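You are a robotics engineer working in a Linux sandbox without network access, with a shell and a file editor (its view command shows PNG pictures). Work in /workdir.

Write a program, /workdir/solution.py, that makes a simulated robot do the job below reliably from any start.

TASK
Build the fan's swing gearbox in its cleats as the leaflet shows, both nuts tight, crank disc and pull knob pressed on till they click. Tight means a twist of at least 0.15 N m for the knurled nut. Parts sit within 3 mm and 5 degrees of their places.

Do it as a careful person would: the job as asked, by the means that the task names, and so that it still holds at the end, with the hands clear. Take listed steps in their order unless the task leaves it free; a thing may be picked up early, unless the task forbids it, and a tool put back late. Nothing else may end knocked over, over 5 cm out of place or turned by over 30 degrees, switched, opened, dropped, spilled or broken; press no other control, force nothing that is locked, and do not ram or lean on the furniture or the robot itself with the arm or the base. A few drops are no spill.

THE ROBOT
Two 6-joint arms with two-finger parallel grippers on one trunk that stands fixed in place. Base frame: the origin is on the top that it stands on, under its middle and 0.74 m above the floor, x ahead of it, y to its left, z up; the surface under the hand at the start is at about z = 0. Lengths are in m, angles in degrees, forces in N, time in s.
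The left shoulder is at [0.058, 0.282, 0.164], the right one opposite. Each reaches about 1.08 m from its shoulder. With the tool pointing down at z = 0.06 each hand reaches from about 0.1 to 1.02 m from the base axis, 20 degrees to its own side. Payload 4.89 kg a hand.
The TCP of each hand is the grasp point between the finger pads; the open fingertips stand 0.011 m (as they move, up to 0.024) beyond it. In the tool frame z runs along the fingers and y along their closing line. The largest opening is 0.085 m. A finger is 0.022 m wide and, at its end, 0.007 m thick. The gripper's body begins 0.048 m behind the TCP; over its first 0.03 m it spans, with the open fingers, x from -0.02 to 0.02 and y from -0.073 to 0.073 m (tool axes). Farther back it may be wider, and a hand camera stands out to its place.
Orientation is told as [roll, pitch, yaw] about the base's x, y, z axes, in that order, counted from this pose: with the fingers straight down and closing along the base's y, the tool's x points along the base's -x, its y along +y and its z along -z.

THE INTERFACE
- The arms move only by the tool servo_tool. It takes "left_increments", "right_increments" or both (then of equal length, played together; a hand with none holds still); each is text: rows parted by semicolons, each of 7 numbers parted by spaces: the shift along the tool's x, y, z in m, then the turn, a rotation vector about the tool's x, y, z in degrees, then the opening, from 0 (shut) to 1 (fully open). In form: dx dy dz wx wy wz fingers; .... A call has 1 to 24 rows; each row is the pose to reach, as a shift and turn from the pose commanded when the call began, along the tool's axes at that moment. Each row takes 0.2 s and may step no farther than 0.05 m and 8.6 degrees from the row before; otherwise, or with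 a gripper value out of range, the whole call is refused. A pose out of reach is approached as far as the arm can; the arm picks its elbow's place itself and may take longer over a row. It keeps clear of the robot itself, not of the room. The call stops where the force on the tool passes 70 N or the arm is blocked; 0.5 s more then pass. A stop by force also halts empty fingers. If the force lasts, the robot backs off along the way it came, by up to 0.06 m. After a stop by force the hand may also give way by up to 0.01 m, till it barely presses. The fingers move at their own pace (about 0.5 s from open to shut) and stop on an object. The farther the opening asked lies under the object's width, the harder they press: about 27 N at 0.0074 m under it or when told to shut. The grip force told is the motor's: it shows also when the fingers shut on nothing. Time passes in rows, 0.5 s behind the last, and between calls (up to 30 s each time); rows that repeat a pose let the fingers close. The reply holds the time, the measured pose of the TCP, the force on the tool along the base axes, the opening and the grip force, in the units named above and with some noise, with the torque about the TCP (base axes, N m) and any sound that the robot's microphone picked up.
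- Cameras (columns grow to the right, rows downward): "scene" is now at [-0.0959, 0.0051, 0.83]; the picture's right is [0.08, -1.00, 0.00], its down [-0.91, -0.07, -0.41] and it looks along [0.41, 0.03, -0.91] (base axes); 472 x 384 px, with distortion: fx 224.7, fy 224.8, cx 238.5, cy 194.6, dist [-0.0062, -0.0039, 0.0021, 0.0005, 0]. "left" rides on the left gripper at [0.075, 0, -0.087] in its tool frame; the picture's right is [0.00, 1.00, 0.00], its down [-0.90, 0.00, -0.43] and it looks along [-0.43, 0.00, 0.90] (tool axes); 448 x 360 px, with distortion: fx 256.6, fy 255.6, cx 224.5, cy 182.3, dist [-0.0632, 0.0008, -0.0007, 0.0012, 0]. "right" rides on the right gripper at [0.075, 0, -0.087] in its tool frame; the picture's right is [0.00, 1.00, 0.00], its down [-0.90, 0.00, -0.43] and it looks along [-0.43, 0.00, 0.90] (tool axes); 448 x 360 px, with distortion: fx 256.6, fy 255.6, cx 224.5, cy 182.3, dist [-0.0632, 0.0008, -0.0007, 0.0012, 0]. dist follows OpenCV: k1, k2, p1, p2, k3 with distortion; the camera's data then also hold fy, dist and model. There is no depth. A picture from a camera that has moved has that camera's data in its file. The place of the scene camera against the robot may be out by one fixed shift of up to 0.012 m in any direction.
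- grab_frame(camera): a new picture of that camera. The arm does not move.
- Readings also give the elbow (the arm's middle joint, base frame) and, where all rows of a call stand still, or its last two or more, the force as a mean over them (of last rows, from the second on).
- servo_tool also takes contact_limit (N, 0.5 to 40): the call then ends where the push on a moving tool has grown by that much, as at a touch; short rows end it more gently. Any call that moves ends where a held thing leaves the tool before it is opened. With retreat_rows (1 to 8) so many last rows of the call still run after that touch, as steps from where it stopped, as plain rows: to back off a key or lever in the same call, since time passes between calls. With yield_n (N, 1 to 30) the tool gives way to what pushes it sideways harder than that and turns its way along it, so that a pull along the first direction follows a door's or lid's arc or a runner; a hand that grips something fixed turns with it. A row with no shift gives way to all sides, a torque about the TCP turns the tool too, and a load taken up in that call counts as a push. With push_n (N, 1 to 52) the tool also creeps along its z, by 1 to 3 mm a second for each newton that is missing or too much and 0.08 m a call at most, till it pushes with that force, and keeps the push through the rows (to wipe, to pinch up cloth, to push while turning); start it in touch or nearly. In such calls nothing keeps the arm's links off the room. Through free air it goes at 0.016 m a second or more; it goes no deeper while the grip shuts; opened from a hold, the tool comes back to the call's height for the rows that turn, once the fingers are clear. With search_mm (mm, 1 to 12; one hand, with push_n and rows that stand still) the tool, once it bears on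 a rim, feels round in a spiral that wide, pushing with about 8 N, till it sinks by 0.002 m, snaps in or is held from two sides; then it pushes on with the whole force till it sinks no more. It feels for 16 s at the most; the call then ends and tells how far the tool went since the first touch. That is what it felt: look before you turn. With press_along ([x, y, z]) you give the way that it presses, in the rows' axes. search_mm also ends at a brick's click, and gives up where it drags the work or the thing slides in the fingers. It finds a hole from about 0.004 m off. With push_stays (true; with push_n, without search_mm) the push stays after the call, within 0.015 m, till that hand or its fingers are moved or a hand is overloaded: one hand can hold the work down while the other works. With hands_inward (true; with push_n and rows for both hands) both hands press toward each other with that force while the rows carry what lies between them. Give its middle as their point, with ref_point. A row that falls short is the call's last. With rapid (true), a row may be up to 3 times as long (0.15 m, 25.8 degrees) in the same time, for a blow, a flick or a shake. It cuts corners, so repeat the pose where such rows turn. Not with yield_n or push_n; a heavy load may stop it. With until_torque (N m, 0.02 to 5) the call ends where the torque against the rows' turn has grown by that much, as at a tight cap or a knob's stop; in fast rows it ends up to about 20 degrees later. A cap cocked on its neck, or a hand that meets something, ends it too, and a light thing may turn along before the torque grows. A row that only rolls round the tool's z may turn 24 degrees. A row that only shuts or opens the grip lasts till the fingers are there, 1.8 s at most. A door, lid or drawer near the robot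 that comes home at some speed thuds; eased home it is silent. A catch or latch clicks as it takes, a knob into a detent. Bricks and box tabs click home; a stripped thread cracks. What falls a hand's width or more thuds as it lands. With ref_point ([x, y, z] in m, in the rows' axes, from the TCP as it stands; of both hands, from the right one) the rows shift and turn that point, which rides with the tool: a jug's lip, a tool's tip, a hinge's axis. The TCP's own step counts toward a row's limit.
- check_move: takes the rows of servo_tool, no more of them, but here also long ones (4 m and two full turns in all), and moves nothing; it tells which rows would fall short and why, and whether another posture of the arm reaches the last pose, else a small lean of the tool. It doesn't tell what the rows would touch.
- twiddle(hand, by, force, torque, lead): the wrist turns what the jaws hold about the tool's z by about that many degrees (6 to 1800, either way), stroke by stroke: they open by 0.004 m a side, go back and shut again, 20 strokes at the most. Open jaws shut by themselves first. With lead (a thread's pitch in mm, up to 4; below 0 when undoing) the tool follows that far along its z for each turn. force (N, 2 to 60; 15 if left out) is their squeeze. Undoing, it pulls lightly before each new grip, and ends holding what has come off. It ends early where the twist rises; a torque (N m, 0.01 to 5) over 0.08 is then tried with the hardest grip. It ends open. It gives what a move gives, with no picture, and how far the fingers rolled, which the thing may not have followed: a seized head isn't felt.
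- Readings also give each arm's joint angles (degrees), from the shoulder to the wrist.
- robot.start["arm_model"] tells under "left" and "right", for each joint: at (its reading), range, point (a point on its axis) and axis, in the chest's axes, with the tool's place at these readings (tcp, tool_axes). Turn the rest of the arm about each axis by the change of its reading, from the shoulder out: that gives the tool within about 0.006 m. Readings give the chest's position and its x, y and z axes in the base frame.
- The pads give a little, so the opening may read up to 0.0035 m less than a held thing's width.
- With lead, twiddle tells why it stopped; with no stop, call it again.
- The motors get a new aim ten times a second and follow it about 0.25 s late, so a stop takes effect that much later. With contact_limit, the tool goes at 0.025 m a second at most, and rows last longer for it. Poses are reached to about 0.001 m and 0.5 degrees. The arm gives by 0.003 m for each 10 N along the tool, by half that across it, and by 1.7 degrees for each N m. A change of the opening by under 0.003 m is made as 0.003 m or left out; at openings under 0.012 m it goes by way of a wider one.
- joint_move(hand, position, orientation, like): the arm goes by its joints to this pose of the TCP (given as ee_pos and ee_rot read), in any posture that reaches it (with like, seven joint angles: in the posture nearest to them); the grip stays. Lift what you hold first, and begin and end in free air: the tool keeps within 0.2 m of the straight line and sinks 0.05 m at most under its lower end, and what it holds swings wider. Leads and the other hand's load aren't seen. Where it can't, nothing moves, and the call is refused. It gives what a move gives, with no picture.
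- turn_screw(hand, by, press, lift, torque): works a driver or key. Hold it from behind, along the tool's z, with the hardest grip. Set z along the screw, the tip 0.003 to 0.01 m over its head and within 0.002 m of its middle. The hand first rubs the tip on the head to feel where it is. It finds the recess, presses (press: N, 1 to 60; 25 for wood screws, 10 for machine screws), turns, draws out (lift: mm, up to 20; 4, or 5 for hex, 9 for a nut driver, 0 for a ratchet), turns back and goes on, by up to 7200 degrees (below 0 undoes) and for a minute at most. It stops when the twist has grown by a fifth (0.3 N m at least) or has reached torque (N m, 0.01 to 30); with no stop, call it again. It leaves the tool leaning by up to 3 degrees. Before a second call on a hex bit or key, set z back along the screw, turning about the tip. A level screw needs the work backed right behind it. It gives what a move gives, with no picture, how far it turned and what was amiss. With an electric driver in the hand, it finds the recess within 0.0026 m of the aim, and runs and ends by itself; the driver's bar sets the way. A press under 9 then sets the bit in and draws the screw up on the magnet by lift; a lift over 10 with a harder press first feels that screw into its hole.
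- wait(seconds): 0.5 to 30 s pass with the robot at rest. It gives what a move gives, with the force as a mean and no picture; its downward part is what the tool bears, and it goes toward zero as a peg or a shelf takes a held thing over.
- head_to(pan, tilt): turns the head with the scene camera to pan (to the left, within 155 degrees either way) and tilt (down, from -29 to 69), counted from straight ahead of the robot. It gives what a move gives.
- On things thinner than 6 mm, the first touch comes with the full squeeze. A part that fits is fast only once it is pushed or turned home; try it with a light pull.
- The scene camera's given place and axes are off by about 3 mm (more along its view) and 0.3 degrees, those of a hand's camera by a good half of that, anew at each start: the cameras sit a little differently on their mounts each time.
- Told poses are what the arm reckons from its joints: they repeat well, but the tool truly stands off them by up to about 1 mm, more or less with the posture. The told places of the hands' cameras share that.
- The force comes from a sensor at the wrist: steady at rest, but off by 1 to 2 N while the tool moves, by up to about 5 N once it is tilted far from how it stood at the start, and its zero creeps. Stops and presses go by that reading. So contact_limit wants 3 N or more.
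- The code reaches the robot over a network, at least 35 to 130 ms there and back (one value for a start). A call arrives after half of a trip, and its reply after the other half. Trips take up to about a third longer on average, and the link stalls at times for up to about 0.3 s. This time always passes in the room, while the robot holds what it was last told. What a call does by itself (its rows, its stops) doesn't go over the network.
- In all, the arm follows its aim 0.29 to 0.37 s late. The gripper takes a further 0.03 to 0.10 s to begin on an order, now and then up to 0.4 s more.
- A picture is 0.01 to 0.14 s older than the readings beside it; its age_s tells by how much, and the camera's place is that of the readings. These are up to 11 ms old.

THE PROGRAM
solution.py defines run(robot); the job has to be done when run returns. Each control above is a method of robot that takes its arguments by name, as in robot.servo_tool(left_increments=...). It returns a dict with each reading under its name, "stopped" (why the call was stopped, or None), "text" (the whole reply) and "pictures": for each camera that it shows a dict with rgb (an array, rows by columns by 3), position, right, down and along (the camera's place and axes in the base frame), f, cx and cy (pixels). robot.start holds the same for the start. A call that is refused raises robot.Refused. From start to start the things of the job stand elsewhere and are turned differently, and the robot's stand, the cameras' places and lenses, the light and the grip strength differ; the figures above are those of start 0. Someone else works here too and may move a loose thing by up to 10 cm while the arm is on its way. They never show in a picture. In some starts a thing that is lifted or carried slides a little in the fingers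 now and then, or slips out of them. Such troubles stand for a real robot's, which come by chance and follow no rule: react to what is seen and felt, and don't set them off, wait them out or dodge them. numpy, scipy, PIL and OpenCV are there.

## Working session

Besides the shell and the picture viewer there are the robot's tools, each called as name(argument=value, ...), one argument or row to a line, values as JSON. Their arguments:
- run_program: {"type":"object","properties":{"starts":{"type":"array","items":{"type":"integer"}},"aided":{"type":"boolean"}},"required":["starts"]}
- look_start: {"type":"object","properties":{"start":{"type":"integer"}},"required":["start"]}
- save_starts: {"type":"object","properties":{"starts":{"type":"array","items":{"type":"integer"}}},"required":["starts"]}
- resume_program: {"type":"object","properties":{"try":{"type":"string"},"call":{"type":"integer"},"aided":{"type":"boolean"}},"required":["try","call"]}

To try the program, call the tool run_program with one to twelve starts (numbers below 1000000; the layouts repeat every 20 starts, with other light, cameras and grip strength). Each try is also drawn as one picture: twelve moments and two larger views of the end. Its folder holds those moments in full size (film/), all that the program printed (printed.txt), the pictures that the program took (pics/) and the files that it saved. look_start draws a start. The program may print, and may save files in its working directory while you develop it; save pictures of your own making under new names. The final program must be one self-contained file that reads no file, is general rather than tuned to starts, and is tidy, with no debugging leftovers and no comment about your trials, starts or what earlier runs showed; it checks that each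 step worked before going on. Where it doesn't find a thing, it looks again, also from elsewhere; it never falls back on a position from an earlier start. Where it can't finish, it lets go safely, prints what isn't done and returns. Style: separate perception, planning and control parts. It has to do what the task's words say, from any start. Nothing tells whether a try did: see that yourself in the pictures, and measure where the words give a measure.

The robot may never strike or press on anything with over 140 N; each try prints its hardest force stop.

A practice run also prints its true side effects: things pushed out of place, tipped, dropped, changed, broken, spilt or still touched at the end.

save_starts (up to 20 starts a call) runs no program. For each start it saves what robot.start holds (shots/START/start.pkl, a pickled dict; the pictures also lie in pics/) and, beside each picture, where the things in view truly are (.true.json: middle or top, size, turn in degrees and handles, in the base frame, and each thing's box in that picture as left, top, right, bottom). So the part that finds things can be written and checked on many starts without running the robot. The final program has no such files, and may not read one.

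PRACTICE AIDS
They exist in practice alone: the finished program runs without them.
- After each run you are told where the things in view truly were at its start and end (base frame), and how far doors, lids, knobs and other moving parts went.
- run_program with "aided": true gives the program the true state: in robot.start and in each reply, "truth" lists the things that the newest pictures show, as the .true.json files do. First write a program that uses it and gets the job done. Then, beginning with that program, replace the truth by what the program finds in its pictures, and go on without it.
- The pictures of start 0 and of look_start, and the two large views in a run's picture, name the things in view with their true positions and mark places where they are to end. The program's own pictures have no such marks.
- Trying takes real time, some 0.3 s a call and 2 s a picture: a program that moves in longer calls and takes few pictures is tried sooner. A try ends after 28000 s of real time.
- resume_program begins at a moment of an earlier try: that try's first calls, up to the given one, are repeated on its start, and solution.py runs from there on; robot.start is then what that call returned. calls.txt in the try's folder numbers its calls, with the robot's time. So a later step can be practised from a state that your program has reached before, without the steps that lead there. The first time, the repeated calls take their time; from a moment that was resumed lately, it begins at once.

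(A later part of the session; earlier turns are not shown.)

```bash
cd /workdir && cat dev/src/4_planning.py dev/src/5_control.py
```

```text
# ======================================================================================================================
# Planning
# ======================================================================================================================

HEADROOM = 10.0       # kept over the tallest thing in travel
PICK_SPARE = 12.0     # by which the fingers are wider than a part when they go for it
RELEASE_SPARE = 5.0   # and when they let it go
MIN_CLEARANCE = 0.6
MAX_YAW = 140.0


def between(start, goal, step):
    """Tool poses up to the goal in steps that a row allows. The wrist never turns the back way round."""
    (lean0, yaw0), (lean1, yaw1) = (lean_and_yaw(pose.R @ FINGERS_DOWN) for pose in (start, goal))
    angle = np.hypot(np.linalg.norm(lean1 - lean0), yaw1 - yaw0)
    count = max(1, int(np.ceil(max(np.linalg.norm(goal.p - start.p) / step, angle / 7.5) - 1e-6)))
    return [Pose(tool_axes(yaw0 + t * (yaw1 - yaw0), lean0 + t * (lean1 - lean0)), start.p + t * (goal.p - start.p))
            for t in np.arange(1, count + 1) / count]


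def routes(start, goal, hanging, floor):
    """Ways up, across and down on which the hanging points stay over the floor: straight, then wider of the robot."""
    level = floor - min((hanging @ pose.R[2]).min() for pose in [start, *between(start, goal, np.inf)])
    first, last = (pose.at_height(max(pose.p[2], level)) for pose in (start, goal))
    yield [first, last, goal]
    across = between(first, last, 20)
    for wider in (60, 120):
        yield [first, across[len(across) // 2].shifted([wider, 0, 0]), last, goal]


def view_poses(target, yaw, distance, floor, leans):
    """Tool poses that point the fingers, and so the camera, at a target: for each lean, away from the robot."""
    for lean in leans:
        axes = tool_axes(yaw, (0, lean, 0))
        pose = Pose(axes, target - axes[:, 2] * distance)
        too_low = floor - pose(hand(FULLY_OPEN).corners)[:, 2].min()
        yield pose.shifted(max(too_low, 0) * axes[:, 2] / axes[2, 2])


class Clutter:
    """The things near a place that the hand must keep off."""

    def __init__(self, bodies, place, level):
        points = np.vstack([body.pose(body.shape.skin) for body in bodies])
        self.points, self.level = points[np.linalg.norm(points[:, :2] - place[:2], axis=1) < 130], level

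    def clearance(self, tool, *openings):
        """How far the hand stays off the things, up to 5 mm; below zero if it meets one, or the board."""
        if min(tool(hand(opening).corners)[:, 2].min() for opening in openings) < self.level + 0.5:
            return -1.0
        local = tool.inverse()(self.points)
        return min(hand(opening).distance(local).min(initial=5.0) for opening in openings)


@dataclass(frozen=True, eq=False)
class Grasp:
    """A way to take a part and put it somewhere: the tool's pose at the pick and the part's pose at the end."""
    grip: Grip
    pick: Pose
    hold: Pose
    spare: float
    cost: float
    goal: Pose = None

    @property
    def put(self):
        return self.goal @ self.hold.inverse()


def holding_poses(body, grip, leans=(0,), shifts=(0,)):
    """Tool poses that hold a part, each with its cost. The fingers close on a level line and lean about it."""
    yaws = np.arange(-135, 136, 15.0)
    if grip.across is not None or not body.pose.upright:
        closing = np.cross(UP, body.pose.R[:, 2]) if grip.across is None else body.pose.R @ heading(grip.across)
        yaws = wrapped(bearing(closing) + np.array([-90, 90] if abs(closing[2]) < 0.2 else []))
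    for yaw, lean, shift in itertools.product(yaws[np.abs(yaws) <= MAX_YAW], leans, shifts):
        axes, pads = tool_axes(yaw, heading(yaw + 90) * lean), body.pose(grip.pads)
        tips = pads + 4 * axes[:, 2] + shift * heading(yaw)
        tips[2] = max(tips[2], body.bottom + 1.2 + 11 * abs(axes[2, 0]))
        aside, _, depth = (tips - pads) @ axes
        if abs(aside) < 7.5 and depth > 0:
            cost = abs(yaw) / 90 + abs(aside) / 3 + abs(lean) / 10 + max(0, 3 - depth)
            yield Pose(axes, tips - axes[:, 2] * fingertip(grip.width)), cost


def picks(bench, body, grip, leans=(0,), shifts=(0,)):
    """The grasps, still without a goal, that have room for the fingers where the part is."""
    others, itself = (Clutter(bodies, body.pose.p, bench.level) for bodies in (bench.bodies(without=body), [body]))
    for pose, cost in holding_poses(body, grip, leans, shifts):
        if itself.clearance(pose, grip.width + 2) < 0.3:
            continue
        for spare, penalty in ((min(PICK_SPARE, FULLY_OPEN - grip.width - 2), 0), (RELEASE_SPARE, 2)):
            room = others.clearance(pose, grip.width, grip.width + spare)
            if room >= MIN_CLEARANCE:
                yield Grasp(grip, pose, pose.inverse() @ body.pose, spare, cost + penalty + (5 - room) / 2)
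                break


def fitting_grasps(bench, step):
    """The upright grasps that have room both where the part is and on its seat, the best first.

    A part that would fit either way round stays the way round that it is laid out.
    """
    part, body, seat = step.part, bench.loose[step], bench.seat(step)
    if body.pose.tilt > 4:
        return []
    at_seat, width = Clutter(bench.bodies(without=body), seat.p, bench.level), part.grip.width
    lies = body.pose.yaw - seat.yaw
    yaws = [lies - wrapped(lies, part.period)] if part.period else lies + np.arange(0, 360, 15)
    grasps, rooms = [], {}
    for pick, yaw in itertools.product(picks(bench, body, part.grip, shifts=(0, -3.5, 3.5)), yaws):
        grasp = replace(pick, goal=seat @ placed(yaw=yaw))
        key = put_yaw, _ = round(tool_yaw(grasp.put)), round(grasp.hold.p[0])
        if abs(put_yaw) <= MAX_YAW and key not in rooms:
            rooms[key] = at_seat.clearance(grasp.put, width, width + RELEASE_SPARE)
        if rooms.get(key, -1) >= MIN_CLEARANCE:
            swing = abs(put_yaw - tool_yaw(grasp.pick))
            grasps.append(replace(grasp, cost=grasp.cost + (5 - rooms[key]) + abs(put_yaw) / 180 + swing / 40))
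    return sorted(grasps, key=lambda grasp: grasp.cost)


def free_spots(bench, near, radius, without=None):
    """Bare places on the board, well apart: those roomy enough for a part and the fingers, the nearest first."""
    spots = bench.spots(20, margin=radius + 25)
    room = np.min([np.linalg.norm(spots[:, None, :2] - body.pose(body.shape.corners)[:, :2], axis=2).min(axis=1)
                   if body.shape.radius < 30 else body.distance(spots + 3 * UP) for body in bench.bodies(without)], axis=0)
    chosen = []
    for spot in sorted(spots[room > radius + 28], key=lambda spot: gap(spot, near)):
        if all(gap(spot, other) > 35 for other in chosen):
            chosen.append(spot)
    return chosen


def moving_grasps(bench, step, spots):
    """Grasps, leaning if need be, that set a part down at one of the spots; the best first.

    The part ends upright and turned as on its seat, as far as the wrist allows. One that lies upside down is first laid
    on its side.
    """
    part, body = step.part, bench.loose[step]
    tilt, upright = body.pose.tilt, body.pose.upright
    leans, shifts = ((0, -15, 15, -25, 25), (0, -4, 4, -7, 7)) if upright else (np.arange(-60, 61, 7.5), (0,))
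    left_over = 0 if tilt < 150 else min((y for _, y in part.topples), key=lambda y: abs(y - 90))
    clutters = [Clutter(bench.bodies(without=body), spot, bench.level) for spot in spots]
    grasps = []
    for rank, grip in enumerate(part.grips):
        for pick in picks(bench, body, grip, leans, shifts):
            righting = lean_and_yaw(body.pose.R)[0] if tilt < 150 else pick.pick.R[:, 1] * (tilt - left_over)
            axes = turn(*-righting) @ body.pose.R
            wanted = wrapped(bench.seat(step).yaw - lean_and_yaw(axes)[1], part.period) if part.period else 0
            yaw = tool_yaw(Pose(axes @ pick.hold.R.T, spots[0]))
            swings = [np.clip(yaw + wanted, -MAX_YAW, MAX_YAW) - yaw] if upright else np.arange(-135, 136, 45) - yaw
            for swing, (place, spot) in itertools.product(swings, enumerate(spots)):
                grasp = replace(pick, goal=placed(*spot) @ part.shape.resting(turn(z=swing) @ axes))
                release = grasp.put.shifted((0 if upright else 5) * UP)  # A leaning finger may touch down first.
                if clutters[place].clearance(release, grip.width, grip.width + PICK_SPARE) >= MIN_CLEARANCE:
                    awkward = (180 - grasp.put.tilt) / 10 + abs(swing - wanted) / 90
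                    grasps.append(replace(grasp, cost=grasp.cost + rank + place + awkward))
    return sorted(grasps, key=lambda grasp: grasp.cost)


# ======================================================================================================================
# Control
# ======================================================================================================================

MAX_ROWS = 24


def tool_pose(reply, side):
    axes = Rotation.from_euler("xyz", reply[f"{side}_ee_rot"], degrees=True).as_matrix() @ FINGERS_DOWN
    return Pose(axes, np.array(reply[f"{side}_ee_pos"], float) * 1000)


class Arm:
    """One arm with its camera. `aim` is the pose last commanded, `pose` the one last measured."""

    def __init__(self, robot, side):
        self.robot, self.side = robot, side
        self.sign = 1 if side == "left" else -1
        self.clicked = False
        self.read(robot.start)
        self.aim, self.opening = self.pose, min(self.width, FULLY_OPEN)
        self.camera = Camera(robot.start["pictures"][side], self.pose)

    def read(self, reply):
        self.pose = tool_pose(reply, self.side)
        self.width = reply[f"{self.side}_gripper_width"] * 1000
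        self.force = np.array(reply[f"{self.side}_force"], float)
        self.clicked |= bool(re.search(r"^heard:.*(snap|click)", reply["text"], re.MULTILINE))
        return reply.get("stopped")

    def rows(self, poses):
        steps = [self.aim.inverse() @ pose for pose in poses]
        rows = [[*step.p / 1000, *rotation_vector(step.R), self.opening / FULLY_OPEN] for step in steps]
        return {f"{self.side}_increments": ";".join(" ".join(f"{value:.6f}" for value in row) for row in rows)}

    def reaches(self, *poses):
        """Whether the arm can go through these poses in straight lines."""
        corners = [pose for a, b in zip((self.aim, *poses), poses)
                   for pose in (between(a, b, 1e6)[len(between(a, b, 1e6)) // 2], b)]
        try:
            return "every row is in reach" in self.robot.check_move(**self.rows(corners))["text"]
        except self.robot.Refused:
            return False

    def play(self, poses, **options):
        """Plays the poses as rows and tells why the arm stopped, if it did."""
        for first in range(0, len(poses), MAX_ROWS):
            start, goal = self.aim, poses[first:first + MAX_ROWS][-1]
            stopped = self.read(self.robot.servo_tool(**self.rows(poses[first:first + MAX_ROWS]), **options))
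            self.aim = goal
            if stopped and "row's line" in stopped:
                way = unit(goal.p - start.p)
                self.aim = Pose(goal.R, start.p + way * (way @ (self.pose.p - start.p)))
            shift, angle = self.pose.off(self.aim)
            if shift > 4 or angle > 2:
                self.aim = self.pose
            if stopped:
                return stopped
        return None

    def move(self, *goals, step=40.0, rest=1, **options):
        poses = [pose for a, b in zip((self.aim, *goals), goals) for pose in between(a, b, step)]
        return self.play(poses + poses[-1:] * rest, **options)

    def set_fingers(self, opening):
        self.opening = float(np.clip(opening, 0, FULLY_OPEN))
        self.play([self.aim])

    def settle(self, goal, point=(0, 0, 0)):
        """Goes to the goal and trims the aim, in the steps that the motors take, till a point of the tool is right."""
        if self.move(goal):
            return False
        for _ in range(4):
            twist = np.round(rotation_vector(goal.R @ self.pose.R.T) * 1.4) / 2
            shift = np.round((goal(point) - Pose(turn(*twist) @ self.pose.R, self.pose.p)(point)) * 0.85)
            if not twist.any() and not shift.any():
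                break
            self.move(Pose(turn(*twist) @ self.aim.R, self.aim.p + shift))
        return True

    def descend(self, depth, limit, step=1.0):
        """Goes straight down and tells whether something stopped it with a push of `limit`."""
        return bool(self.move(self.aim.shifted(-depth * UP), step=step, contact_limit=limit))

    def rise(self, height, step=5.0):
        return self.move(self.aim.shifted(height * UP), step=step, rest=0)

    def twiddle(self, by, lead, torque):
        """Turns what is between the jaws, which end open. Gives how far they rolled and the twist that stopped them."""
        reply = self.robot.twiddle(hand=self.side, by=by, force=15, torque=torque, lead=lead)
        stopped = self.read(reply) or ""
        self.aim, self.opening = self.pose, min(self.width, FULLY_OPEN)
        told = re.search(r"([\d.]+) N m", stopped)
        twist = torque if "torque asked for" in stopped else float(told.group(1)) if told else 0.0
        return abs(float(reply.get("fingers rolled", 0))), twist

    def look(self, board):
        picture = self.robot.grab_frame(camera=self.side)["pictures"][self.side]
        return View(picture, self.camera, self.pose.p, self.width, board)
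```

```bash
cd /workdir && cat dev/src/6_job.py
```

```text
# ======================================================================================================================
# The job
# ======================================================================================================================

NUT_PITCH = 0.8
NUT_TORQUE = 0.25   # N m aimed at
NUT_TIGHT = 0.19    # N m that will do, with a margin over what is asked
MAX_SLIDE = 2.2     # in the fingers, beyond which a part is set down and taken anew
TRIES = 10
FEELING = [(0, 0), (0, 0), (1, 0), (-1, 0), (0, 1), (0, -1), (2, 1), (-2, -1), (-1, 2), (1, -2), (2, -1), (-2, 1)]


class Builder:
    """Works through the leaflet, one arm at a time; the other waits over its end of the board."""

    def __init__(self, robot):
        self.arms = [Arm(robot, "left"), Arm(robot, "right")]
        self.arm = None
        self.bench = None
        self.frames = {}    # for each arm, where it reckons the cleats to be
        self.held = None    # the load of the working arm
        self.done = []

    # ---- Getting about

    @property
    def floor(self):
        return max(body.top for body in self.bench.bodies()) + HEADROOM

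    def route(self, goal):
        """A way to the goal, over everything, that the arm can go; None if there is none."""
        arm, hanging = self.arm, hand(round(min(self.arm.width, FULLY_OPEN))).corners
        if self.held:
            hanging = np.vstack([hanging, self.held.pose(self.held.shape.corners)])
        ways = routes(arm.aim, goal, hanging, self.floor)
        return next((way for way in ways if all(map(self.bench.spares_leaflet, way[1:])) and arm.reaches(*way)), None)

    def travel(self, goal):
        way = self.route(goal)
        return way is not None and not self.arm.move(*way)

    def park(self):
        side = self.bench.cleats.pose.p[1] + self.arm.sign * 300
        if not any(self.travel(Pose(tool_axes(0), np.array([x, side, 300.0]))) for x in (430, 480, 380)):
            raise Unfinished(f"the {self.arm.side} arm cannot get out of the way")

    def use(self, arm):
        if arm is not self.arm:
            if self.arm:
                self.park()
            self.arm = arm
            self.bench.shift_to(self.frames.get(arm, self.bench.cleats.pose))

    @property
    def other_arm(self):
        return self.arms[self.arm is self.arms[0]]

    def arms_for(self, place):
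        """Both arms, first the one on whose side a place lies."""
        return self.arms if place[1] > self.bench.case.pose.p[1] else self.arms[::-1]

    # ---- Looking

    def look(self):
        return self.arm.look(self.bench.spots(8))

    def look_at(self, target, yaws, distance=55, leans=(0, 15, 30)):
        """Pictures of a target from those of the yaws that the arm can reach."""
        if self.arm.opening < FULLY_OPEN:
            self.arm.set_fingers(FULLY_OPEN)
        yaws = sorted(yaws, reverse=tool_yaw(self.arm.aim) > 0)
        return [self.look() for yaw in yaws
                if any(self.travel(pose) for pose in view_poses(target, yaw, distance, self.floor, leans))]

    def survey(self, distance=170):
        """Pictures of the working arm's half of the board."""
        frame, views = self.bench.cleats.pose, []
        toward = self.arm.sign * np.sign(frame.R[1, 0])
        for x, y, yaw in ((70, 50, 0), (100, 160, -30), (210, 140, 40), (225, 45, 0), (160, 40, -60)):
            views += self.look_at(frame([toward * x, y, 0]), [yaw * self.arm.sign], distance, (8, 20, 30))
        return views

    def find_bench(self):
        """Looks down from high up, farther and farther out, till the case shows."""
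        table, views = grid(placed(z=20), (150, 600), (-280, 280), 8), []
        for arm in self.arms:
            arm.set_fingers(FULLY_OPEN)
        for x, y in ((300, 220), (450, 130), (300, 60), (520, 300)):
            for arm in self.arms:
                aside = Pose(tool_axes(0), np.array([430, arm.sign * 290, max(320, arm.pose.p[2])]))
                if arm.reaches(aside):
                    arm.move(aside)
            for arm in self.arms:
                aside, pose = arm.aim, Pose(tool_axes(0, (0, 15, 0)), np.array([x, arm.sign * y, 310.0]))
                if arm.reaches(pose) and not arm.move(pose):
                    views.append(arm.look(table))
                    arm.move(aside)
            pose = find_case(views) if views else None
            if pose:
                return Bench(pose)
        raise Unfinished("the case was not found")

    def feel_board(self):
        """The board's height, by a touch of the shut fingers on a bare spot."""
        arm, bench = self.arm, self.bench
        arm.set_fingers(0)
        for spot in free_spots(bench, bench.case.pose([0, 0, 0]) + [60, arm.sign * 30, 0], 15):
            if self.travel(Pose(tool_axes(0), spot + (fingertip(0) + 40) * UP)):
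                touched = arm.descend(34, 5, step=3) or arm.descend(12, 4, step=0.7)
                height = arm.pose.p[2] - fingertip(0)
                arm.rise(70, step=20)
                if touched and abs(height - bench.level) < 3:
                    return height
        raise Unfinished("the board is not where it seemed")

    def prepare(self):
        """Finds the case and the parts, and calibrates each arm with its camera."""
        self.bench = bench = self.find_bench()
        for arm in self.arms[::-1]:
            self.use(arm)
            views = self.look_at(bench.case.pose([0, 0, 15]), (-70, 0, 70), 90)
            views += self.look_at(bench.case.pose([0, 0, 15]), (0,), 105, (22,))
            bench.shift_to(calibrate(views, bench.case.pose))
            wide = self.survey()
            bench.shift_to(calibrate(views + wide, bench.case.pose))
            bench.discover(wide)
            self.frames[arm] = calibrate(views + wide, bench.case.pose, self.feel_board())
            bench.shift_to(self.frames[arm])

    def measure(self, step, arm):
        """Measures a loose part from close by, and notes what has moved around it. None if the arm gets no view."""
        self.use(arm)
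        views = self.look_at(self.bench.loose[step].centre, (-50, 0, 50))
        if len(views) < 2:
            return None
        found = self.bench.confirm(views, step) is not None
        self.bench.discover(views)
        return found and step in self.bench.loose

    def locate(self, step):
        """Finds and measures the step's part, searching ever more closely if it is not where it was."""
        bench, surveys = self.bench, 0
        for _ in range(14):
            if step in bench.loose:
                near, far = self.arms_for(bench.loose[step].centre)
                found = self.measure(step, near)
                if found or (found is None and self.measure(step, far)):
                    return
            elif surveys < 6:
                if surveys % 2:
                    self.use(self.other_arm)
                if surveys == 2:
                    bench.dropped.add(step)
                bench.discover(self.survey((170, 140, 115)[surveys // 2]), step if surveys >= 2 else None)
                surveys += 1
        raise Unfinished(f"the {step.part.name} was not found")

    def sits(self, step, proud=0.0, yaws=(-50, 0, 50)):
        """Looks at the case and notes where the step's part is. True if that is its seat, or at most `proud` over it."""
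        bench = self.bench
        views = self.look_at(bench.case.pose([0, 0, 25]), yaws)
        if not views:
            raise Unfinished("the case cannot be looked at")
        bench.loose.pop(step, None)
        bench.fitted.pop(step, None)
        bench.follow_case(views)
        body, seat = bench.on_seat(views, step), bench.seat(step)
        if body is None:
            bench.dropped.add(step)
            return False
        shift, angle = body.pose.off(seat.at_height(min(body.pose.p[2], seat.p[2] + proud)))
        right = shift < 2.2 and angle < 4.5
        (bench.fitted if right else bench.loose)[step] = body
        return right

    # ---- Handling

    def first_in_reach(self, grasps):
        """The first of the grasps whose pick and put the working arm reaches."""
        known = {}

        def in_reach(pose):
            key = tuple(np.round([*pose.p / 10, *pose.R[:2].ravel() * 10]))
            if key not in known:
                known[key] = self.route(pose) is not None
            return known[key]

        return next((grasp for grasp in grasps if in_reach(grasp.pick) and in_reach(grasp.put)), None)

    def holds(self):
        return self.held.grip.fits(self.arm.width)

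    def let_go(self, opening):
        self.arm.set_fingers(opening)
        self.held = None
        self.arm.rise(12, step=3)
        self.arm.rise(max(0, self.floor + fingertip(0) - self.arm.pose.p[2]), step=20)

    def still_there(self, step):
        """A last look from over the part, since it may have been moved while the arm was on its way."""
        views, known = [self.look()], self.bench.loose[step]
        others = self.bench.bodies(without=known)
        body = Body(known.shape, known.pose)
        fit(views, [body], (1, 1, 0.1, 0, 0, 1), others)
        return edge_support(views, body, others) > 0.3 and gap(body.pose.p, known.pose.p) < 2.5 \
            and not has_gone(views, step.part, known)

    def take(self, step, grasp, wary=True):
        """Takes the part and lifts it. False if it was not there to be taken, or did not stay in the fingers."""
        arm, body, grip = self.arm, self.bench.loose[step], grasp.grip
        opening = grip.width + grasp.spare
        arm.set_fingers(opening)
        above = grasp.pick.at_height(max(self.floor + fingertip(0), grasp.pick.p[2] + 10))
        if not self.travel(above) or (wary and not self.still_there(step)):
            return False
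        if arm.descend(above.p[2] - grasp.pick.p[2] - 1, 6, step=3) or not arm.settle(grasp.pick, grasp.hold.p):
            self.let_go(opening)
            return False
        hold = arm.pose.inverse() @ body.pose
        arm.set_fingers(grip.width - 9)
        if not grip.fits(arm.width):
            self.let_go(max(arm.width + RELEASE_SPARE, opening))
            return False
        if grip.across is not None:  # Flat faces square up between the pads.
            hold = Pose(grasp.hold.R, hold.p)
        self.held = Load(self.look(), step, grip, hold.shifted([0, -hold(grip.pads)[1], 0]))
        del self.bench.loose[step]
        return not arm.rise(12, step=3) and not arm.move(arm.aim.shifted(15 * UP)) and self.holds()

    def holds_well(self):
        """Whether the part still sits in the fingers about as it was gripped."""
        return self.holds() and self.held.follow(self.look()) and np.linalg.norm(self.held.slid) < MAX_SLIDE

    def lower(self, step, goal):
        """Lowers the held part onto its seat, feeling round where it does not go in at once."""
        arm, part = self.arm, step.part
        rest = goal.shifted(part.proud * UP)
        over = part.lead - part.proud + 3
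        if not self.holds_well() or not self.travel(rest.shifted((over + 8) * UP) @ self.held.pose.inverse()):
            return False
        for x, y in FEELING:
            if not self.holds_well():
                return False
            hold = self.held.pose
            arm.settle(rest.shifted([x, y, over]) @ hold.inverse(), hold.p)
            unloaded = arm.force[2]
            arm.descend(over + 1.5, part.push, step=0.7 if over < 22 else 1.5)
            left = arm.pose(hold.p)[2] - rest.p[2]
            if left < 1.3 and arm.force[2] - unloaded < part.push:
                return self.holds()
            arm.move(arm.aim.at_height(arm.pose.p[2] + over + 2 - left), step=3)
        return False

    def set_down(self, step, goal):
        """Sets the held part down on the board by touch."""
        arm, hold = self.arm, self.held.pose
        if not self.travel(goal.shifted(25 * UP) @ hold.inverse()) or not self.holds():
            return False
        arm.descend(15, 5, step=3) or arm.descend(18, 4)
        self.bench.loose[step] = Body(step.part.shape, goal)
        self.let_go(self.held.grip.width + PICK_SPARE)
        return True

    def put_aside(self, step):
        """Frees the hand. A part that has left it may have dropped onto its seat, so it is sought there first."""
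        arm, bench, shape = self.arm, self.bench, step.part.shape
        if self.held and self.holds():
            pose = arm.pose @ self.held.pose
            axes = turn(z=pose.yaw) if pose.tilt < 40 else pose.R
            spots = free_spots(bench, pose.p + [80, arm.sign * 40, 0], shape.radius)
            if any(self.holds() and self.set_down(step, placed(*spot) @ shape.resting(axes)) for spot in spots):
                return
            if self.holds():
                raise Unfinished(f"there is no place to set the {step.part.name} down")
        if self.held:
            self.let_go(max(arm.width, self.held.grip.width) + RELEASE_SPARE)
            bench.loose[step] = Body(shape, bench.seat(step))

    def move_away(self, step, side):
        """Moves a loose part to a free spot on one side of the case. False if the working arm has no way to do so."""
        bench, body = self.bench, self.bench.loose[step]
        spots = free_spots(bench, bench.case.pose.p + [90, side * 70, 0], body.shape.radius, without=body)
        spots = [spot for spot in spots if self.arms_for(spot)[0].sign == side][:3]
        grasp = self.first_in_reach(moving_grasps(bench, step, spots)) if spots else None
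        if grasp and not (self.take(step, grasp) and self.set_down(step, grasp.goal)):
            self.put_aside(step)
        return grasp is not None

    def rearrange(self, step):
        """Makes way for a part that cannot go straight to its seat: moves it to a free spot, or else a neighbour."""
        bench, arm, place = self.bench, self.arm, self.bench.loose[step].centre
        seated = Body(step.part.shape, bench.seat(step))
        side = arm.sign if any(self.route(pose) for pose, _ in holding_poses(seated, step.part.grip)) else -arm.sign
        if self.move_away(step, side):
            return
        near = sorted((gap(body.centre, place) - body.shape.radius, LEAFLET.index(other))
                      for other, body in bench.loose.items() if other is not step)
        options = [(LEAFLET[index], arm) for distance, index in near if distance < 50]
        for other, mover in options + [(step, self.other_arm)]:
            if other in bench.loose and self.measure(other, mover) and self.move_away(other, side):
                return
        raise Unfinished(f"the {step.part.name} cannot be taken where it lies")

    # ---- Fastening

    def tighten(self, step):
        """Runs a nut down till it stops against the torque; one that binds early is backed off and started anew."""
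        arm, part, seat = self.arm, step.part, self.bench.seat(step)
        width, proud = part.grip.width, self.bench.fitted[step].pose.p[2] - seat.p[2]
        arm.set_fingers(width + PICK_SPARE)
        poses = [grasp.pick for grasp in sorted(picks(self.bench, self.bench.fitted[step], part.grip), key=lambda g: g.cost)]
        pose = next((pose for pose in poses if self.travel(pose.shifted(25 * UP))), None)
        tight = False
        if pose and not arm.descend(24, 6, step=3):
            for _ in range(8):
                arm.settle(Pose(pose.R, seat([0, 0, proud + part.grip.tip]) + fingertip(width) * UP))
                rolled, twist = arm.twiddle(1080, NUT_PITCH, NUT_TORQUE)
                proud = max(0.0, proud - rolled / 360 * NUT_PITCH)
                tight = twist >= NUT_TIGHT
                if tight and proud < 2.5:
                    break
                if tight:
                    arm.twiddle(-(part.proud - proud) / NUT_PITCH * 360 - 90, -NUT_PITCH, 2 * NUT_TORQUE)
                    arm.set_fingers(width + PICK_SPARE)
                    proud, tight = part.proud, False
        self.let_go(width + PICK_SPARE)
        return tight

    def press(self, most):
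        """Presses down by short steps till a part clicks, or the push reaches `most`."""
        arm, unloaded = self.arm, self.arm.force[2]
        for _ in range(int(most / 5) + 3):
            if arm.clicked or arm.force[2] - unloaded > most:
                break
            arm.move(arm.aim.shifted(-2 * UP), step=1)
        arm.move(arm.aim.at_height(arm.pose.p[2]), step=2)

    def press_on_top(self, step):
        """Presses a part home with the shut fingertips, beside the crank pin where there is one."""
        arm = self.arm
        top = self.bench.seat(step)([-4, 0, 13.8] if step.part is CRANK_DISC else [0, 0, 30])
        arm.set_fingers(0)
        if self.travel(Pose(tool_axes(wrapped(self.bench.case.pose.yaw + 90, 180)), top + (fingertip(0) + 12) * UP)):
            if arm.descend(14, 5):
                self.press(40)
            arm.rise(30)
        return arm.clicked

    # ---- The steps

    def bring(self, step, wary):
        """One try at bringing a measured part to its seat. A snap fit is pressed before the fingers let it go."""
        part = step.part
        grasp = self.first_in_reach(fitting_grasps(self.bench, step))
        if grasp is None:
            self.rearrange(step)
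        elif self.take(step, grasp, wary) and self.lower(step, grasp.goal):
            if part.fastening == "snap":
                self.press(22)
            self.bench.loose[step] = Body(part.shape, self.bench.seat(step))
            self.let_go(part.grip.width + RELEASE_SPARE)
        else:
            self.put_aside(step)

    def seat_part(self, step):
        """Brings the part to its seat, again and again till it is seen to sit there."""
        bench, part = self.bench, step.part
        for attempt in range(TRIES):
            if not bench.is_near_seat(step):
                self.locate(step)
            self.arm.clicked = False
            self.bring(step, wary=attempt < TRIES / 2)
            if bench.is_near_seat(step) and (self.sits(step, part.proud) or self.sits(step, part.proud, (-80, -25, 25, 80))):
                return
            if self.arm.clicked and part.fastening == "snap":
                raise Unfinished(f"the {part.name} has clicked but does not sit right")
        raise Unfinished(f"the {part.name} would not go on")

    def fasten(self, step):
        """Makes a seated part fast, if it is one that is and has not clicked yet."""
        part = step.part
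        if not part.fastening or (part.fastening == "snap" and self.arm.clicked):
            return
        make_fast = self.tighten if part.fastening == "thread" else self.press_on_top
        if not any(make_fast(step) for _ in range(3)):
            raise Unfinished(f"the {part.name} could not be made fast")
        if not (self.sits(step) or self.sits(step, yaws=(-80, -25, 25, 80))):
            raise Unfinished(f"the {part.name} is fast but does not sit right")

    def build(self):
        self.prepare()
        for step in LEAFLET:
            self.seat_part(step)
            self.fasten(step)
            self.done.append(step)
            print(f"{step.part.name}: fitted")

    def withdraw(self):
        """Leaves the hands empty and clear of the work."""
        if self.held:
            self.put_aside(self.held.step)
        if self.arm:
            self.park()


def run(robot):
    builder = Builder(robot)
    for stage in (builder.build, builder.withdraw):
        try:
            stage()
        except (Unfinished, robot.Refused) as trouble:
            print(f"Stopped: {trouble}.")
    left = [step.part.name for step in LEAFLET if step not in builder.done]
    print("Not done: " + ", ".join(left) + "." if left else "The gearbox is built.")
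```

```bash
cd /workdir && ls runs | tail -14 && for s in 7 11 15 1 4; do echo "=== $s"; python dev/odd.py runs/023_start$s | tail -25; done; cat dev/inject.py; cat dev/wrap.py
```

```text
022_start8
022_start9
023_start1
023_start11
023_start13
023_start15
023_start17
023_start2
023_start3
023_start4
023_start5
023_start6
023_start7
023_start9
=== 7
== runs/023_start7
 161 v024 INJECTED worm shaft 86
 161 v024 lower False call 106
 164 v024 put_aside None call 109
 173 v027 misfit worm shaft None case [-0.1  0. ] 0.0  TRUE [235, 37] z31 yaw -83 tilt 37
 185 v031 misfit worm shaft None case [-0.1  0.1] 0.0  TRUE [235, 37] z31 yaw -83 tilt 37
 201 v036 discover {} gone []
 227 v041 discover {'cover7': [377, -250]} gone []
 247 v046 discover {} gone []
 281 v051 discover {} gone []
 311 v056 discover {} gone []
 344 v061 discover {} gone []
 363 v061 Stopped: the worm shaft was not found.
Not done: worm shaft, bearing block, bearing block, large crank gear, pinion spindle, worm wheel, clutch ring, cover, knurled nut, knurled nut, crank disc, pull knob.
=== 11
== runs/023_start11
 148 v024 INJECTED worm shaft 63
 148 v024 lower False call 107
 152 v024 put_aside None call 110
 160 v027 misfit worm shaft None case [-0.  -0.1] -0.1  TRUE [225, 40] z30 yaw 70 tilt 119
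 171 v031 misfit worm shaft None case [-0.   0.1] -0.1  TRUE [225, 40] z30 yaw 70 tilt 119
 186 v036 discover {} gone []
 207 v041 discover {} gone []
 223 v046 discover {} gone []
 255 v051 discover {} gone []
 283 v056 discover {} gone []
 314 v061 discover {} gone []
 332 v061 Stopped: the worm shaft was not found.
Not done: worm shaft, bearing block, bearing block, large crank gear, pinion spindle, worm wheel, clutch ring, cover, knurled nut, knurled nut, crank disc, pull knob.
=== 15
== runs/023_start15
 156 v024 INJECTED worm shaft 67
 156 v024 lower False call 107
 159 v024 put_aside None call 110
 168 v027 misfit worm shaft None case [ 0.1 -0.2] 0.0  TRUE [244, 52] z22 yaw 68 tilt 116
 180 v031 misfit worm shaft None case [ 0.1 -0.2] 0.0  TRUE [244, 52] z22 yaw 68 tilt 116
 196 v036 discover {'shaft0': [245, 52]} gone []
 234 v042 Stopped: the worm shaft cannot be taken where it lies.
Not done: worm shaft, bearing block, bearing block, large crank gear, pinion spindle, worm wheel, clutch ring, cover, knurled nut, knurled nut, crank disc, pull knob.
=== 1
1808 v261   descend True foot [17.9  0.  49.7] F [ 0.1 -0.8  2.3]
1810 v262   slid True -0.22 m0.41 est [243.   46.8  80. ] yaw -89.9 tilt 0.3  TRUE [243, 48] z72 yaw -115 tilt 49
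1820 v262   descend True foot [15.9  3.1 48.2] F [-0.9 -0.5  1.8]
1821 v263   slid True -0.22 m0.41 est [245.8  48.9  79.5] yaw -89.9 tilt 0.3  TRUE [246, 50] z71 yaw -115 tilt 49
1831 v263   descend True foot [17.8 -2.  49.2] F [-0.3  0.8  1.9]
1833 v264   slid True -0.43 m0.43 est [240.5  46.9  79.8] yaw -89.9 tilt 0.1  TRUE [241, 48] z71 yaw -115 tilt 49
1838 v264   descend True foot [14.8 -1.5 48.5] F [-0.9 -0.9  2.4]
1840 v265   slid True 0.00 m0.41 est [241.   49.6  79.3] yaw -89.9 tilt 0.1  TRUE [242, 51] z71 yaw -115 tilt 49
1849 v265   descend True foot [19.2  1.8 50.8] F [-0.3 -0.4  0.2]
1850 v266   slid True -0.22 m0.43 est [244.8  46.   79.8] yaw -89.9 tilt 0.1  TRUE [245, 47] z72 yaw -115 tilt 49
1857 v266   descend True foot [18.3  3.3 48.1] F [1.5 1.2 2.2]
1858 v267   slid True 0.00 m0.43 est [244.5  45.5  79.1] yaw -89.9 tilt 0.3  TRUE [245, 47] z71 yaw -115 tilt 49
1869 v267   descend False foot [14.9 -1.9 45.8] F [ 0.7 -1.2 10.2]
1871 v267 lower False call 1845
1874 v267 put_aside None call 1848
1883 v270 misfit crank disc None case [-0.3  0.2] 0.1  TRUE [249, 56] z58 yaw -103 tilt 49
1896 v274 misfit crank disc None case [-0.2  0.3] -0.0  TRUE [249, 56] z58 yaw -103 tilt 49
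1912 v279 discover {} gone []
1934 v284 discover {} gone []
1953 v289 discover {} gone []
1985 v294 discover {'disc10': [248, 60, 20]} gone []
2006 v297 confirm crank disc 3 [242.1  59.3  69.7] yaw -104.3 tilt 46.1 e0.54 c0.77 b0.00 TRUE [249, 56] z58 yaw -103 tilt 49
2028 v300 confirm crank disc 3 [241.4  58.8  71.4] yaw -98.1 tilt 46.9 e0.68 c0.92 b0.00 TRUE [249, 56] z58 yaw -103 tilt 49
2040 v300 worm shaft, bearing block, bearing block, large crank gear, pinion spindle, worm wheel, clutch ring, cover, knurled nut, knurled nut, Stopped: the crank disc cannot be taken where it lies.
Not done: crank disc, pull knob.
=== 4
1594 v237 confirm crank disc 3 [ 264.2 -156.4   23.9] yaw -157.0 tilt 0.0 e0.39 c0.74 b1.00 TRUE [265, -156] z16 yaw 83 tilt 161
1614 v238 take False crank disc yaw -15 -> 51 lean 0 -> 0 hold [ 0.   0.  30.4] w 42.0 call 1548
1614 v238 put_aside None call 1548
1624 v241 confirm crank disc 3 None
1624 v241 discover {'disc10': [271, -161, 51]} gone []
1637 v244 confirm crank disc 3 [ 263.5 -159.5   23.9] yaw 143.6 tilt 0.0 e0.41 c0.75 b0.99 TRUE [265, -159] z16 yaw 83 tilt 161
1657 v245 take False crank disc yaw -15 -> 111 lean 0 -> 0 hold [ 0.   0.  30.4] w 41.6 call 1580
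1657 v245 put_aside None call 1580
1666 v248 confirm crank disc 3 [ 263.1 -162.4   23.9] yaw 132.3 tilt 0.0 e0.40 c0.77 b0.99 TRUE [264, -162] z16 yaw 84 tilt 161
1687 v248 take False crank disc yaw -15 -> 122 lean 0 -> 0 hold [ 0.   0.  30.4] w 42.0 call 1602
1687 v248 put_aside None call 1602
1696 v251 confirm crank disc 3 [ 262.9 -165.9   23.8] yaw 131.1 tilt 0.0 e0.41 c0.76 b0.99 TRUE [264, -165] z16 yaw 84 tilt 161
1716 v251 take False crank disc yaw -15 -> 123 lean 0 -> 0 hold [ 0.   0.  30.4] w 42.0 call 1624
1716 v251 put_aside None call 1624
1726 v254 confirm crank disc 3 [ 262.6 -168.5   23.7] yaw -102.8 tilt 0.0 e0.40 c0.74 b1.00 TRUE [264, -168] z16 yaw 84 tilt 161
1746 v254 take False crank disc yaw 45 -> 57 lean 0 -> 0 hold [ 0.   0.  30.4] w 41.2 call 1646
1746 v254 put_aside None call 1646
1754 v257 confirm crank disc 3 [ 261.5 -170.1   23.6] yaw -16.0 tilt 0.0 e0.42 c0.74 b0.98 TRUE [262, -169] z16 yaw 91 tilt 161
1774 v257 take False crank disc yaw -15 -> -90 lean 0 -> 0 hold [ 0.   0.  30.4] w 41.2 call 1668
1774 v257 put_aside None call 1668
1784 v260 confirm crank disc 3 [ 261.2 -173.    23.5] yaw -167.1 tilt 0.0 e0.43 c0.72 b1.00 TRUE [262, -172] z16 yaw 85 tilt 161
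1802 v260 take False crank disc yaw -15 -> 61 lean 0 -> 0 hold [ 0.   0.  30.4] w 42.0 call 1689
1802 v260 put_aside None call 1689
1805 v260 worm shaft, bearing block, bearing block, large crank gear, pinion spindle, worm wheel, clutch ring, cover, knurled nut, knurled nut, Stopped: the crank disc would not go on.
Not done: crank disc, pull knob.

# ---- development only: drops parts on purpose
_F={(0.53, 0.303): 11, (0.565, 0.329): 14, (0.528, 0.325): 15, (0.499, 0.257): 17, (0.583, 0.404): 5, (0.591, 0.277): 4, (0.659, 0.38): 9, (0.507, 0.458): 3, (0.624, 0.282): 10, (0.502, 0.25): 12, (0.411, 0.522): 1, (0.576, 0.404): 2, (0.6, 0.298): 18, (0.561, 0.267): 13, (0.665, 0.366): 7, (0.512, 0.229): 19, (0.507, 0.239): 6, (0.51, 0.233): 16, (0.533, 0.291): 8}
_done=set(); _rng=np.random.default_rng()
_lower=Builder.lower
def _inj(s,st,goal):
    k=_F.get(tuple(round(float(x),3) for x in _R.start['left_ee_pos'][:2]),0); i=LEAFLET.index(st)
    if i not in _done and (i%3==k%3 or (i==0 and k%2)):
        _done.add(i); a=s.arm; here=a.aim; there=goal@s.held.pose.inverse()
        z=s.floor-(here@s.held.pose).p[2]+here.p[2]; d=(there.p-here.p)*[1,1,0]; far=_rng.uniform(10,min(90,np.linalg.norm(d))); u=unit(d)
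        top=here.at_height(z); a.move(top); w=a.width
        poses=[top.shifted(u*x) for x in np.arange(1,5)*max(far/2,1)]; rows=a.rows(poses); key=list(rows)[0]; R=rows[key].split(';')
        R=[R[0]]+[r.rsplit(' ',1)[0]+' %.3f'%min(1,(w+12)/85) for r in R[1:]]
        a.read(a.robot.servo_tool(**{key:';'.join(R)})); a.aim=a.pose; a.opening=min(85,w+12)
        _say('INJECTED',st.part.name,'%.0f'%far)
    return _lower(s,st,goal)
Builder.lower=_inj


# ---- development wrapper (logs pictures and truth)
import pickle as _pk, time as _tm
np.set_printoptions(precision=1,suppress=True,linewidth=200)
_L=open('log.txt','w')
def _say(*a): print('%4.0f v%03d'%(_R.last['t'],_R.n-1),*a,file=_L,flush=True)
class _Log:
    def __init__(s,r): s._r=r; s.start=r.start; s.Refused=r.Refused; s.n=0; s.last=r.start; s.truth=[]; s.calls=0; _pk.dump(r.start,open('start.pkl','wb'))
    def __getattr__(s,name):
        f=getattr(s._r,name)
        def call(**kw):
            s.calls+=1
            rep=f(**kw)
            if name=='grab_frame':
                c=kw['camera']; s.truth=rep.get('truth') or []
                _pk.dump({'pic':rep['pictures'][c],'side':c,'pos':s.last[c+'_ee_pos'],'rot':s.last[c+'_ee_rot'],'w':s.last[c+'_gripper_width'],'truth':s.truth,'t':s.last['t'],'call':s.calls,'mount':[(a.camera.mount.R,a.camera.mount.p) for a in _B.arms if a.side==c][0],'held':_B.held and (_B.held.pose.R,_B.held.pose.p)},open('v%03d.pkl'%s.n,'wb')); s.n+=1
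            elif 'left_ee_pos' in rep:
                s.last=rep
                ex=[l[:150] for l in rep['text'].split('\n') if not l.startswith(('t:','left','right','chest','head','strokes')) and 'changed by as much as was asked' not in l]
                if ex: _say('   >>',name,s.calls,ex)
            return rep
        return call
def _tr(name,near):
    T=[t for t in _R.truth if name in t['name']]
    if not T: return ''
    t=min(T,key=lambda t:np.hypot(*(np.array(t['centre'][:2])*1000-near[:2])))
    return ' TRUE %s z%d yaw %d tilt %d'%([round(v*1000) for v in t['centre'][:2]],round(t['foot_top_z'][0]*1000),t['yaw'],t['tilt'])
def _ps(p): return '%s yaw %.1f tilt %.1f'%(p.p,p.yaw,p.tilt)
def _hook(owner,name,after):
    f=owner[name] if isinstance(owner,dict) else getattr(owner,name)
    def g(*a,**k):
        r=f(*a,**k); after(r,*a,**k); return r
    if isinstance(owner,dict): owner[name]=g
    else: setattr(owner,name,g)
def _q(views,b,col,others): return 'e%.2f c%.2f b%.2f'%(edge_support(views,b,others),colour_share(views,col,b.pose(b.shape.core)[None])[0],bare_share(views,b.surroundings()[None])[0])
_hook(globals(),'calibrate',lambda r,v,*a:len(a)>1 and _say('calib',_ps(r),'was z %.1f'%a[0].p[2],(v[0].camera.told.inverse()@v[0].camera.mount).p,len(v)))
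_known={}
def _disc(r,s,v):
    global _known
    now={st.part.name.split()[-1]+str(LEAFLET.index(st)):b for st,b in s.loose.items()}
    new={k:b.pose.p[:2].round().astype(int).tolist()+([round(b.pose.tilt)] if b.pose.tilt>5 else []) for k,b in now.items() if _known.get(k) is not b}; gone=[k for k in _known if k not in now]
    if new or gone or len(v)>3: _say('discover',new,'gone',gone)
_d0=Bench.discover
def _d(s,v,lost=None):
    global _known; _known={st.part.name.split()[-1]+str(LEAFLET.index(st)):b for st,b in s.loose.items()}; _d0(s,v,lost); _disc(None,s,v)
Bench.discover=_d
_hook(Bench,'confirm',lambda r,s,v,st:_say('confirm',st.part.name,len(v),r and _ps(r.pose)+' '+_q(v,r,st.part.colour,s.bodies())+_tr(st.part.name,r.pose.p)))
_hook(Bench,'on_seat',lambda r,s,v,st:_say('misfit',st.part.name,r and '%s %.1fdeg e%.2f c%.2f'%((s.seat(st).inverse()@r.pose).p,r.pose.off(s.seat(st))[1],edge_support(v,r,s.bodies()),colour_share(v,st.part.colour,r.core[None])[0]),'case',(s.cleats.pose.inverse()@s.case.pose).p[:2],'%.1f'%wrapped(s.case.pose.yaw-s.cleats.pose.yaw,180),_tr(st.part.name,s.seat(st).p)))
def _fo(r,s,v):
    p,w=s.contrasts(v,s.slid[None]); w=(w&s.shown)[0]
    _say('  slid',r,'%.2f'%(np.linalg.norm(s.slid)*np.sign(s.slid[2])),'m%.2f'%np.corrcoef(p[0,w],s.pattern[0,w])[0,1],'est',_ps(v.tool@s.pose),_tr(s.step.part.name,v.tool.p))
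_hook(Load,'follow',_fo)
_hook(Load,'__init__',lambda r,s,v,st,g,h:_say('  load d',s.gripped.p-h.p,rotation_vector(s.gripped.R@h.R.T),'e%.2f'%edge_support([v],Body(s.shape,v.tool@s.gripped)),'est',_ps(v.tool@s.pose),_tr(st.part.name,v.tool.p)))
_hook(Builder,'take',lambda r,s,st,g,w=0:_say('take',r,st.part.name,'yaw %.0f -> %.0f'%(tool_yaw(g.pick),tool_yaw(g.put)),'lean %.0f -> %.0f'%(180-g.pick.tilt,180-g.put.tilt),'hold',g.hold.p,'w %.1f'%s.arm.width,'call',_R.calls))
_hook(Arm,'descend',lambda r,s,d,l,step=1:l>=8 and _B.held and _say('  descend',r,'foot',(_B.bench.case.pose.inverse()@s.pose@_B.held.pose).p,'F',s.force))
for _n in('lower','rearrange','put_aside','press_on_top','tighten','still_there','set_down'): _hook(Builder,_n,lambda r,s,*a,_n=_n:(r is not True or _n=='press_on_top') and _say(_n,r,'call',_R.calls))
_hook(Builder,'fasten',lambda r,s,st:_say('built',st.part.name,'call',_R.calls))
_init=Builder.__init__
def _i(s,r):
    global _B; _B=s; _init(s,r)
Builder.__init__=_i
_run=run
def run(robot):
    global _R; _R=_Log(robot); t=_tm.time(); c=_tm.process_time()
    import io,contextlib
    out=io.StringIO()
    with contextlib.redirect_stdout(out): _run(_R)
    _say(out.getvalue().replace(': fitted\n',', ')); print(out.getvalue().split('fitted\n')[-1],'real %.0f cpu %.0f'%(_tm.time()-t,_tm.process_time()-c))
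```

```bash
cd /workdir && cat dev/off.py && cat /tmp/c6.py | head -50 && cat dev/ed.py && grep -n "worm" runs/023_start7/log.txt | head
```

```text
import sys,pickle,glob,cv2,numpy as np
np.set_printoptions(precision=2,suppress=True,linewidth=200)
import os
src=''.join(open(f).read() for f in sorted(glob.glob('/workdir/dev/src/*.py')))
exec(compile(src,'src','exec'))
def load(run,pat='v*'):
    st=pickle.load(open(run+'/start.pkl','rb'))
    cams={s:Camera(st['pictures'][s],tool_pose(st,s)) for s in('left','right')}
    out=[]
    for f in sorted(glob.glob(run+'/'+pat+'.pkl')):
        d=pickle.load(open(f,'rb')); v=View(d['pic'],cams[d['side']],np.array(d['pos'])*1000,d['w']*1000,grid(placed(z=24),(150,480),(-250,280),6)); v.d=d; v.name=os.path.basename(f)[:-4]; v.side=d['side']; out.append(v)
    return out
SH={'worm shaft':WORM,'bearing block':BLOCK,'large crank gear':GEAR,'pinion spindle':SPINDLE,'worm wheel':WHEEL,'clutch ring':RING,'gearbox cover':COVER,'knurled nut':NUT,'crank disc':DISC,'pull knob':KNOB,'gear case':CASE}
def truths(v):
    return [(t['name'],Body(SH[t['name']],placed(t['centre'][0]*1000,t['centre'][1]*1000,t['foot_top_z'][0]*1000,t['yaw']))) for t in v.d['truth'] if t['name'] in SH]
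def draw(v,bodies,sc=5,pad=8,full=False):
    pts=[v.pixels(b.pose(b.shape.outline(b.pose.inverse()(v.pose.p))[:,:3])) for b in bodies]
    uv=np.vstack(pts); lo=np.clip(uv.min(0)-pad,0,[440,350]).astype(int); hi=np.clip(uv.max(0)+pad,lo+5,[448,360]).astype(int)
    if full: lo=np.array([0,0]); hi=np.array([448,360])
    rgb=v.d['pic']['rgb'].copy(); rgb[v.clear==0,0]=np.minimum(255,rgb[v.clear==0,0].astype(int)+50)
    im=cv2.resize(rgb[lo[1]:hi[1],lo[0]:hi[0],::-1].copy(),None,fx=sc,fy=sc,interpolation=cv2.INTER_CUBIC)
    for a,b in((uv-lo+.5)*sc-.5): cv2.circle(im,(int(round(a)),int(round(b))),1 if sc>3 else 0,(0,255,0),-1)
    return im[::-1,::-1]
def sheet(ims,W=1800,out='/tmp/a.png'):
    rows=[[]];w=0
    for i in ims:
        i=i[:,:W]
        if w+i.shape[1]>W: rows.append([]);w=0
        rows[-1].append(i);w+=i.shape[1]
    o=[]
    for r in rows:
        h=max(i.shape[0] for i in r); x=np.hstack([np.pad(i,((0,h-i.shape[0]),(0,0),(0,0))) for i in r]); o.append(np.pad(x,((0,0),(0,W-x.shape[1]),(0,0))))
    cv2.imwrite(out,np.vstack(o))

import re,copy
PARTS={('gearbox cover' if s.part.name=='cover' else s.part.name):s.part for s in LEAFLET}
def views_at(run,last,n):
    V=[]
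    for k in range(last-n+1,last+1): V+=load(run,'v%03d'%k)
    for v in V: v.camera=V[-1].camera
    V[-1].camera.mount=Pose(*V[-1].d['mount'])
    return V
def all_truth(V):
    T={}
    for v in V:
        for n,b in truths(v): T[n,tuple(np.round(b.pose.p[:2]/8))]=(n,b)
    out=[]
    for n,b in T.values():
        if not any(n==m and gap(b.pose.p,o.pose.p)<4 for m,o in out): out.append((n,b))
    return out
def events(run,word):
    for l in open(run+'/log.txt'):
        m=re.match(r'\s*\d+ v(\d+) +'+word+r' (.*)',l)
        if m: yield int(m.group(1)),m.group(2)
def fixed(run):
    c=[x for _,x in events(run,'calib')][-1]; v=[float(x) for x in re.findall(r'-?[\d.]+',c)[:4]]
    return placed(*v)
def mk(fx,others):
    b=Bench(fx); b.bodies=lambda without=None:others; return b
exec(open('/workdir/dev/off.py').read())
import time
for run,k,name in(('runs/022_start2',36,'worm shaft'),('runs/022_start8',167,'knurled nut'),('runs/022_start8',140,'gearbox cover'),('runs/022_start5',123+4,'pinion spindle')):
    fx=fixed(run); V=views_at(run,k,5); T=all_truth(V)
    others=[Body(CLEATS,fx),Body(CRADLE,fx@placed(-120,-15,0))]+[b for n,b in T if n!=name or (name=='knurled nut' and b.pose.p[0]<230)]
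    t=time.time(); b=Seeker(V,PARTS[name],mk(fx,others),True).find(Bench(fx).spots(3),(),True); print(name,b and (b.centre,round(b.pose.tilt),round(edge_support(V,b,others),2)),[c.pose.p for n,c in T if n==name],'%.1fs'%(time.time()-t))
    # absent part: nothing must be found
    for nm in('worm shaft','bearing block','pinion spindle','knurled nut','pull knob','crank disc'):
        b=Seeker(V,PARTS[nm],mk(fx,[Body(CLEATS,fx),Body(CRADLE,fx@placed(-120,-15,0))]+[b for n,b in T]),True).find(Bench(fx).spots(3),(),True)
        if b and run[-1]=='8': print('   false',nm,b.centre,round(b.pose.tilt),round(edge_support(V,b,others),2))
def sub(p,*pairs):
    p='/workdir/dev/src/'+p+'.py'; s=open(p).read()
    for a,b in pairs:
        assert s.count(a)==1,(p,a,s.count(a))
        s=s.replace(a,b)
    open(p,'w').write(s)
def block(p,start,end,new):
    p='/workdir/dev/src/'+p+'.py'; s=open(p).read(); i=s.index(start); j=s.index(end,i) if end else len(s)
    open(p,'w').write(s[:i]+new+s[j:])
5: 141 v022 confirm worm shaft 3 [227.2  85.2  32.8] yaw 89.8 tilt 0.0 e0.69 c0.63 b0.75 TRUE [227, 85] z33 yaw -90 tilt 0
7: 158 v024 take True worm shaft yaw 90 -> 90 lean 0 -> 0 hold [ 0.   0.  16.8] w 72.2 call 104
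8: 161 v024 INJECTED worm shaft 86
11: 173 v027 misfit worm shaft None case [-0.1  0. ] 0.0  TRUE [235, 37] z31 yaw -83 tilt 37
12: 185 v031 misfit worm shaft None case [-0.1  0.1] 0.0  TRUE [235, 37] z31 yaw -83 tilt 37
19: 363 v061 Stopped: the worm shaft was not found.
20:Not done: worm shaft, bearing block, bearing block, large crank gear, pinion spindle, worm wheel, clutch ring, cover, knurled nut, knurled nut, crank disc, pull knob.
```

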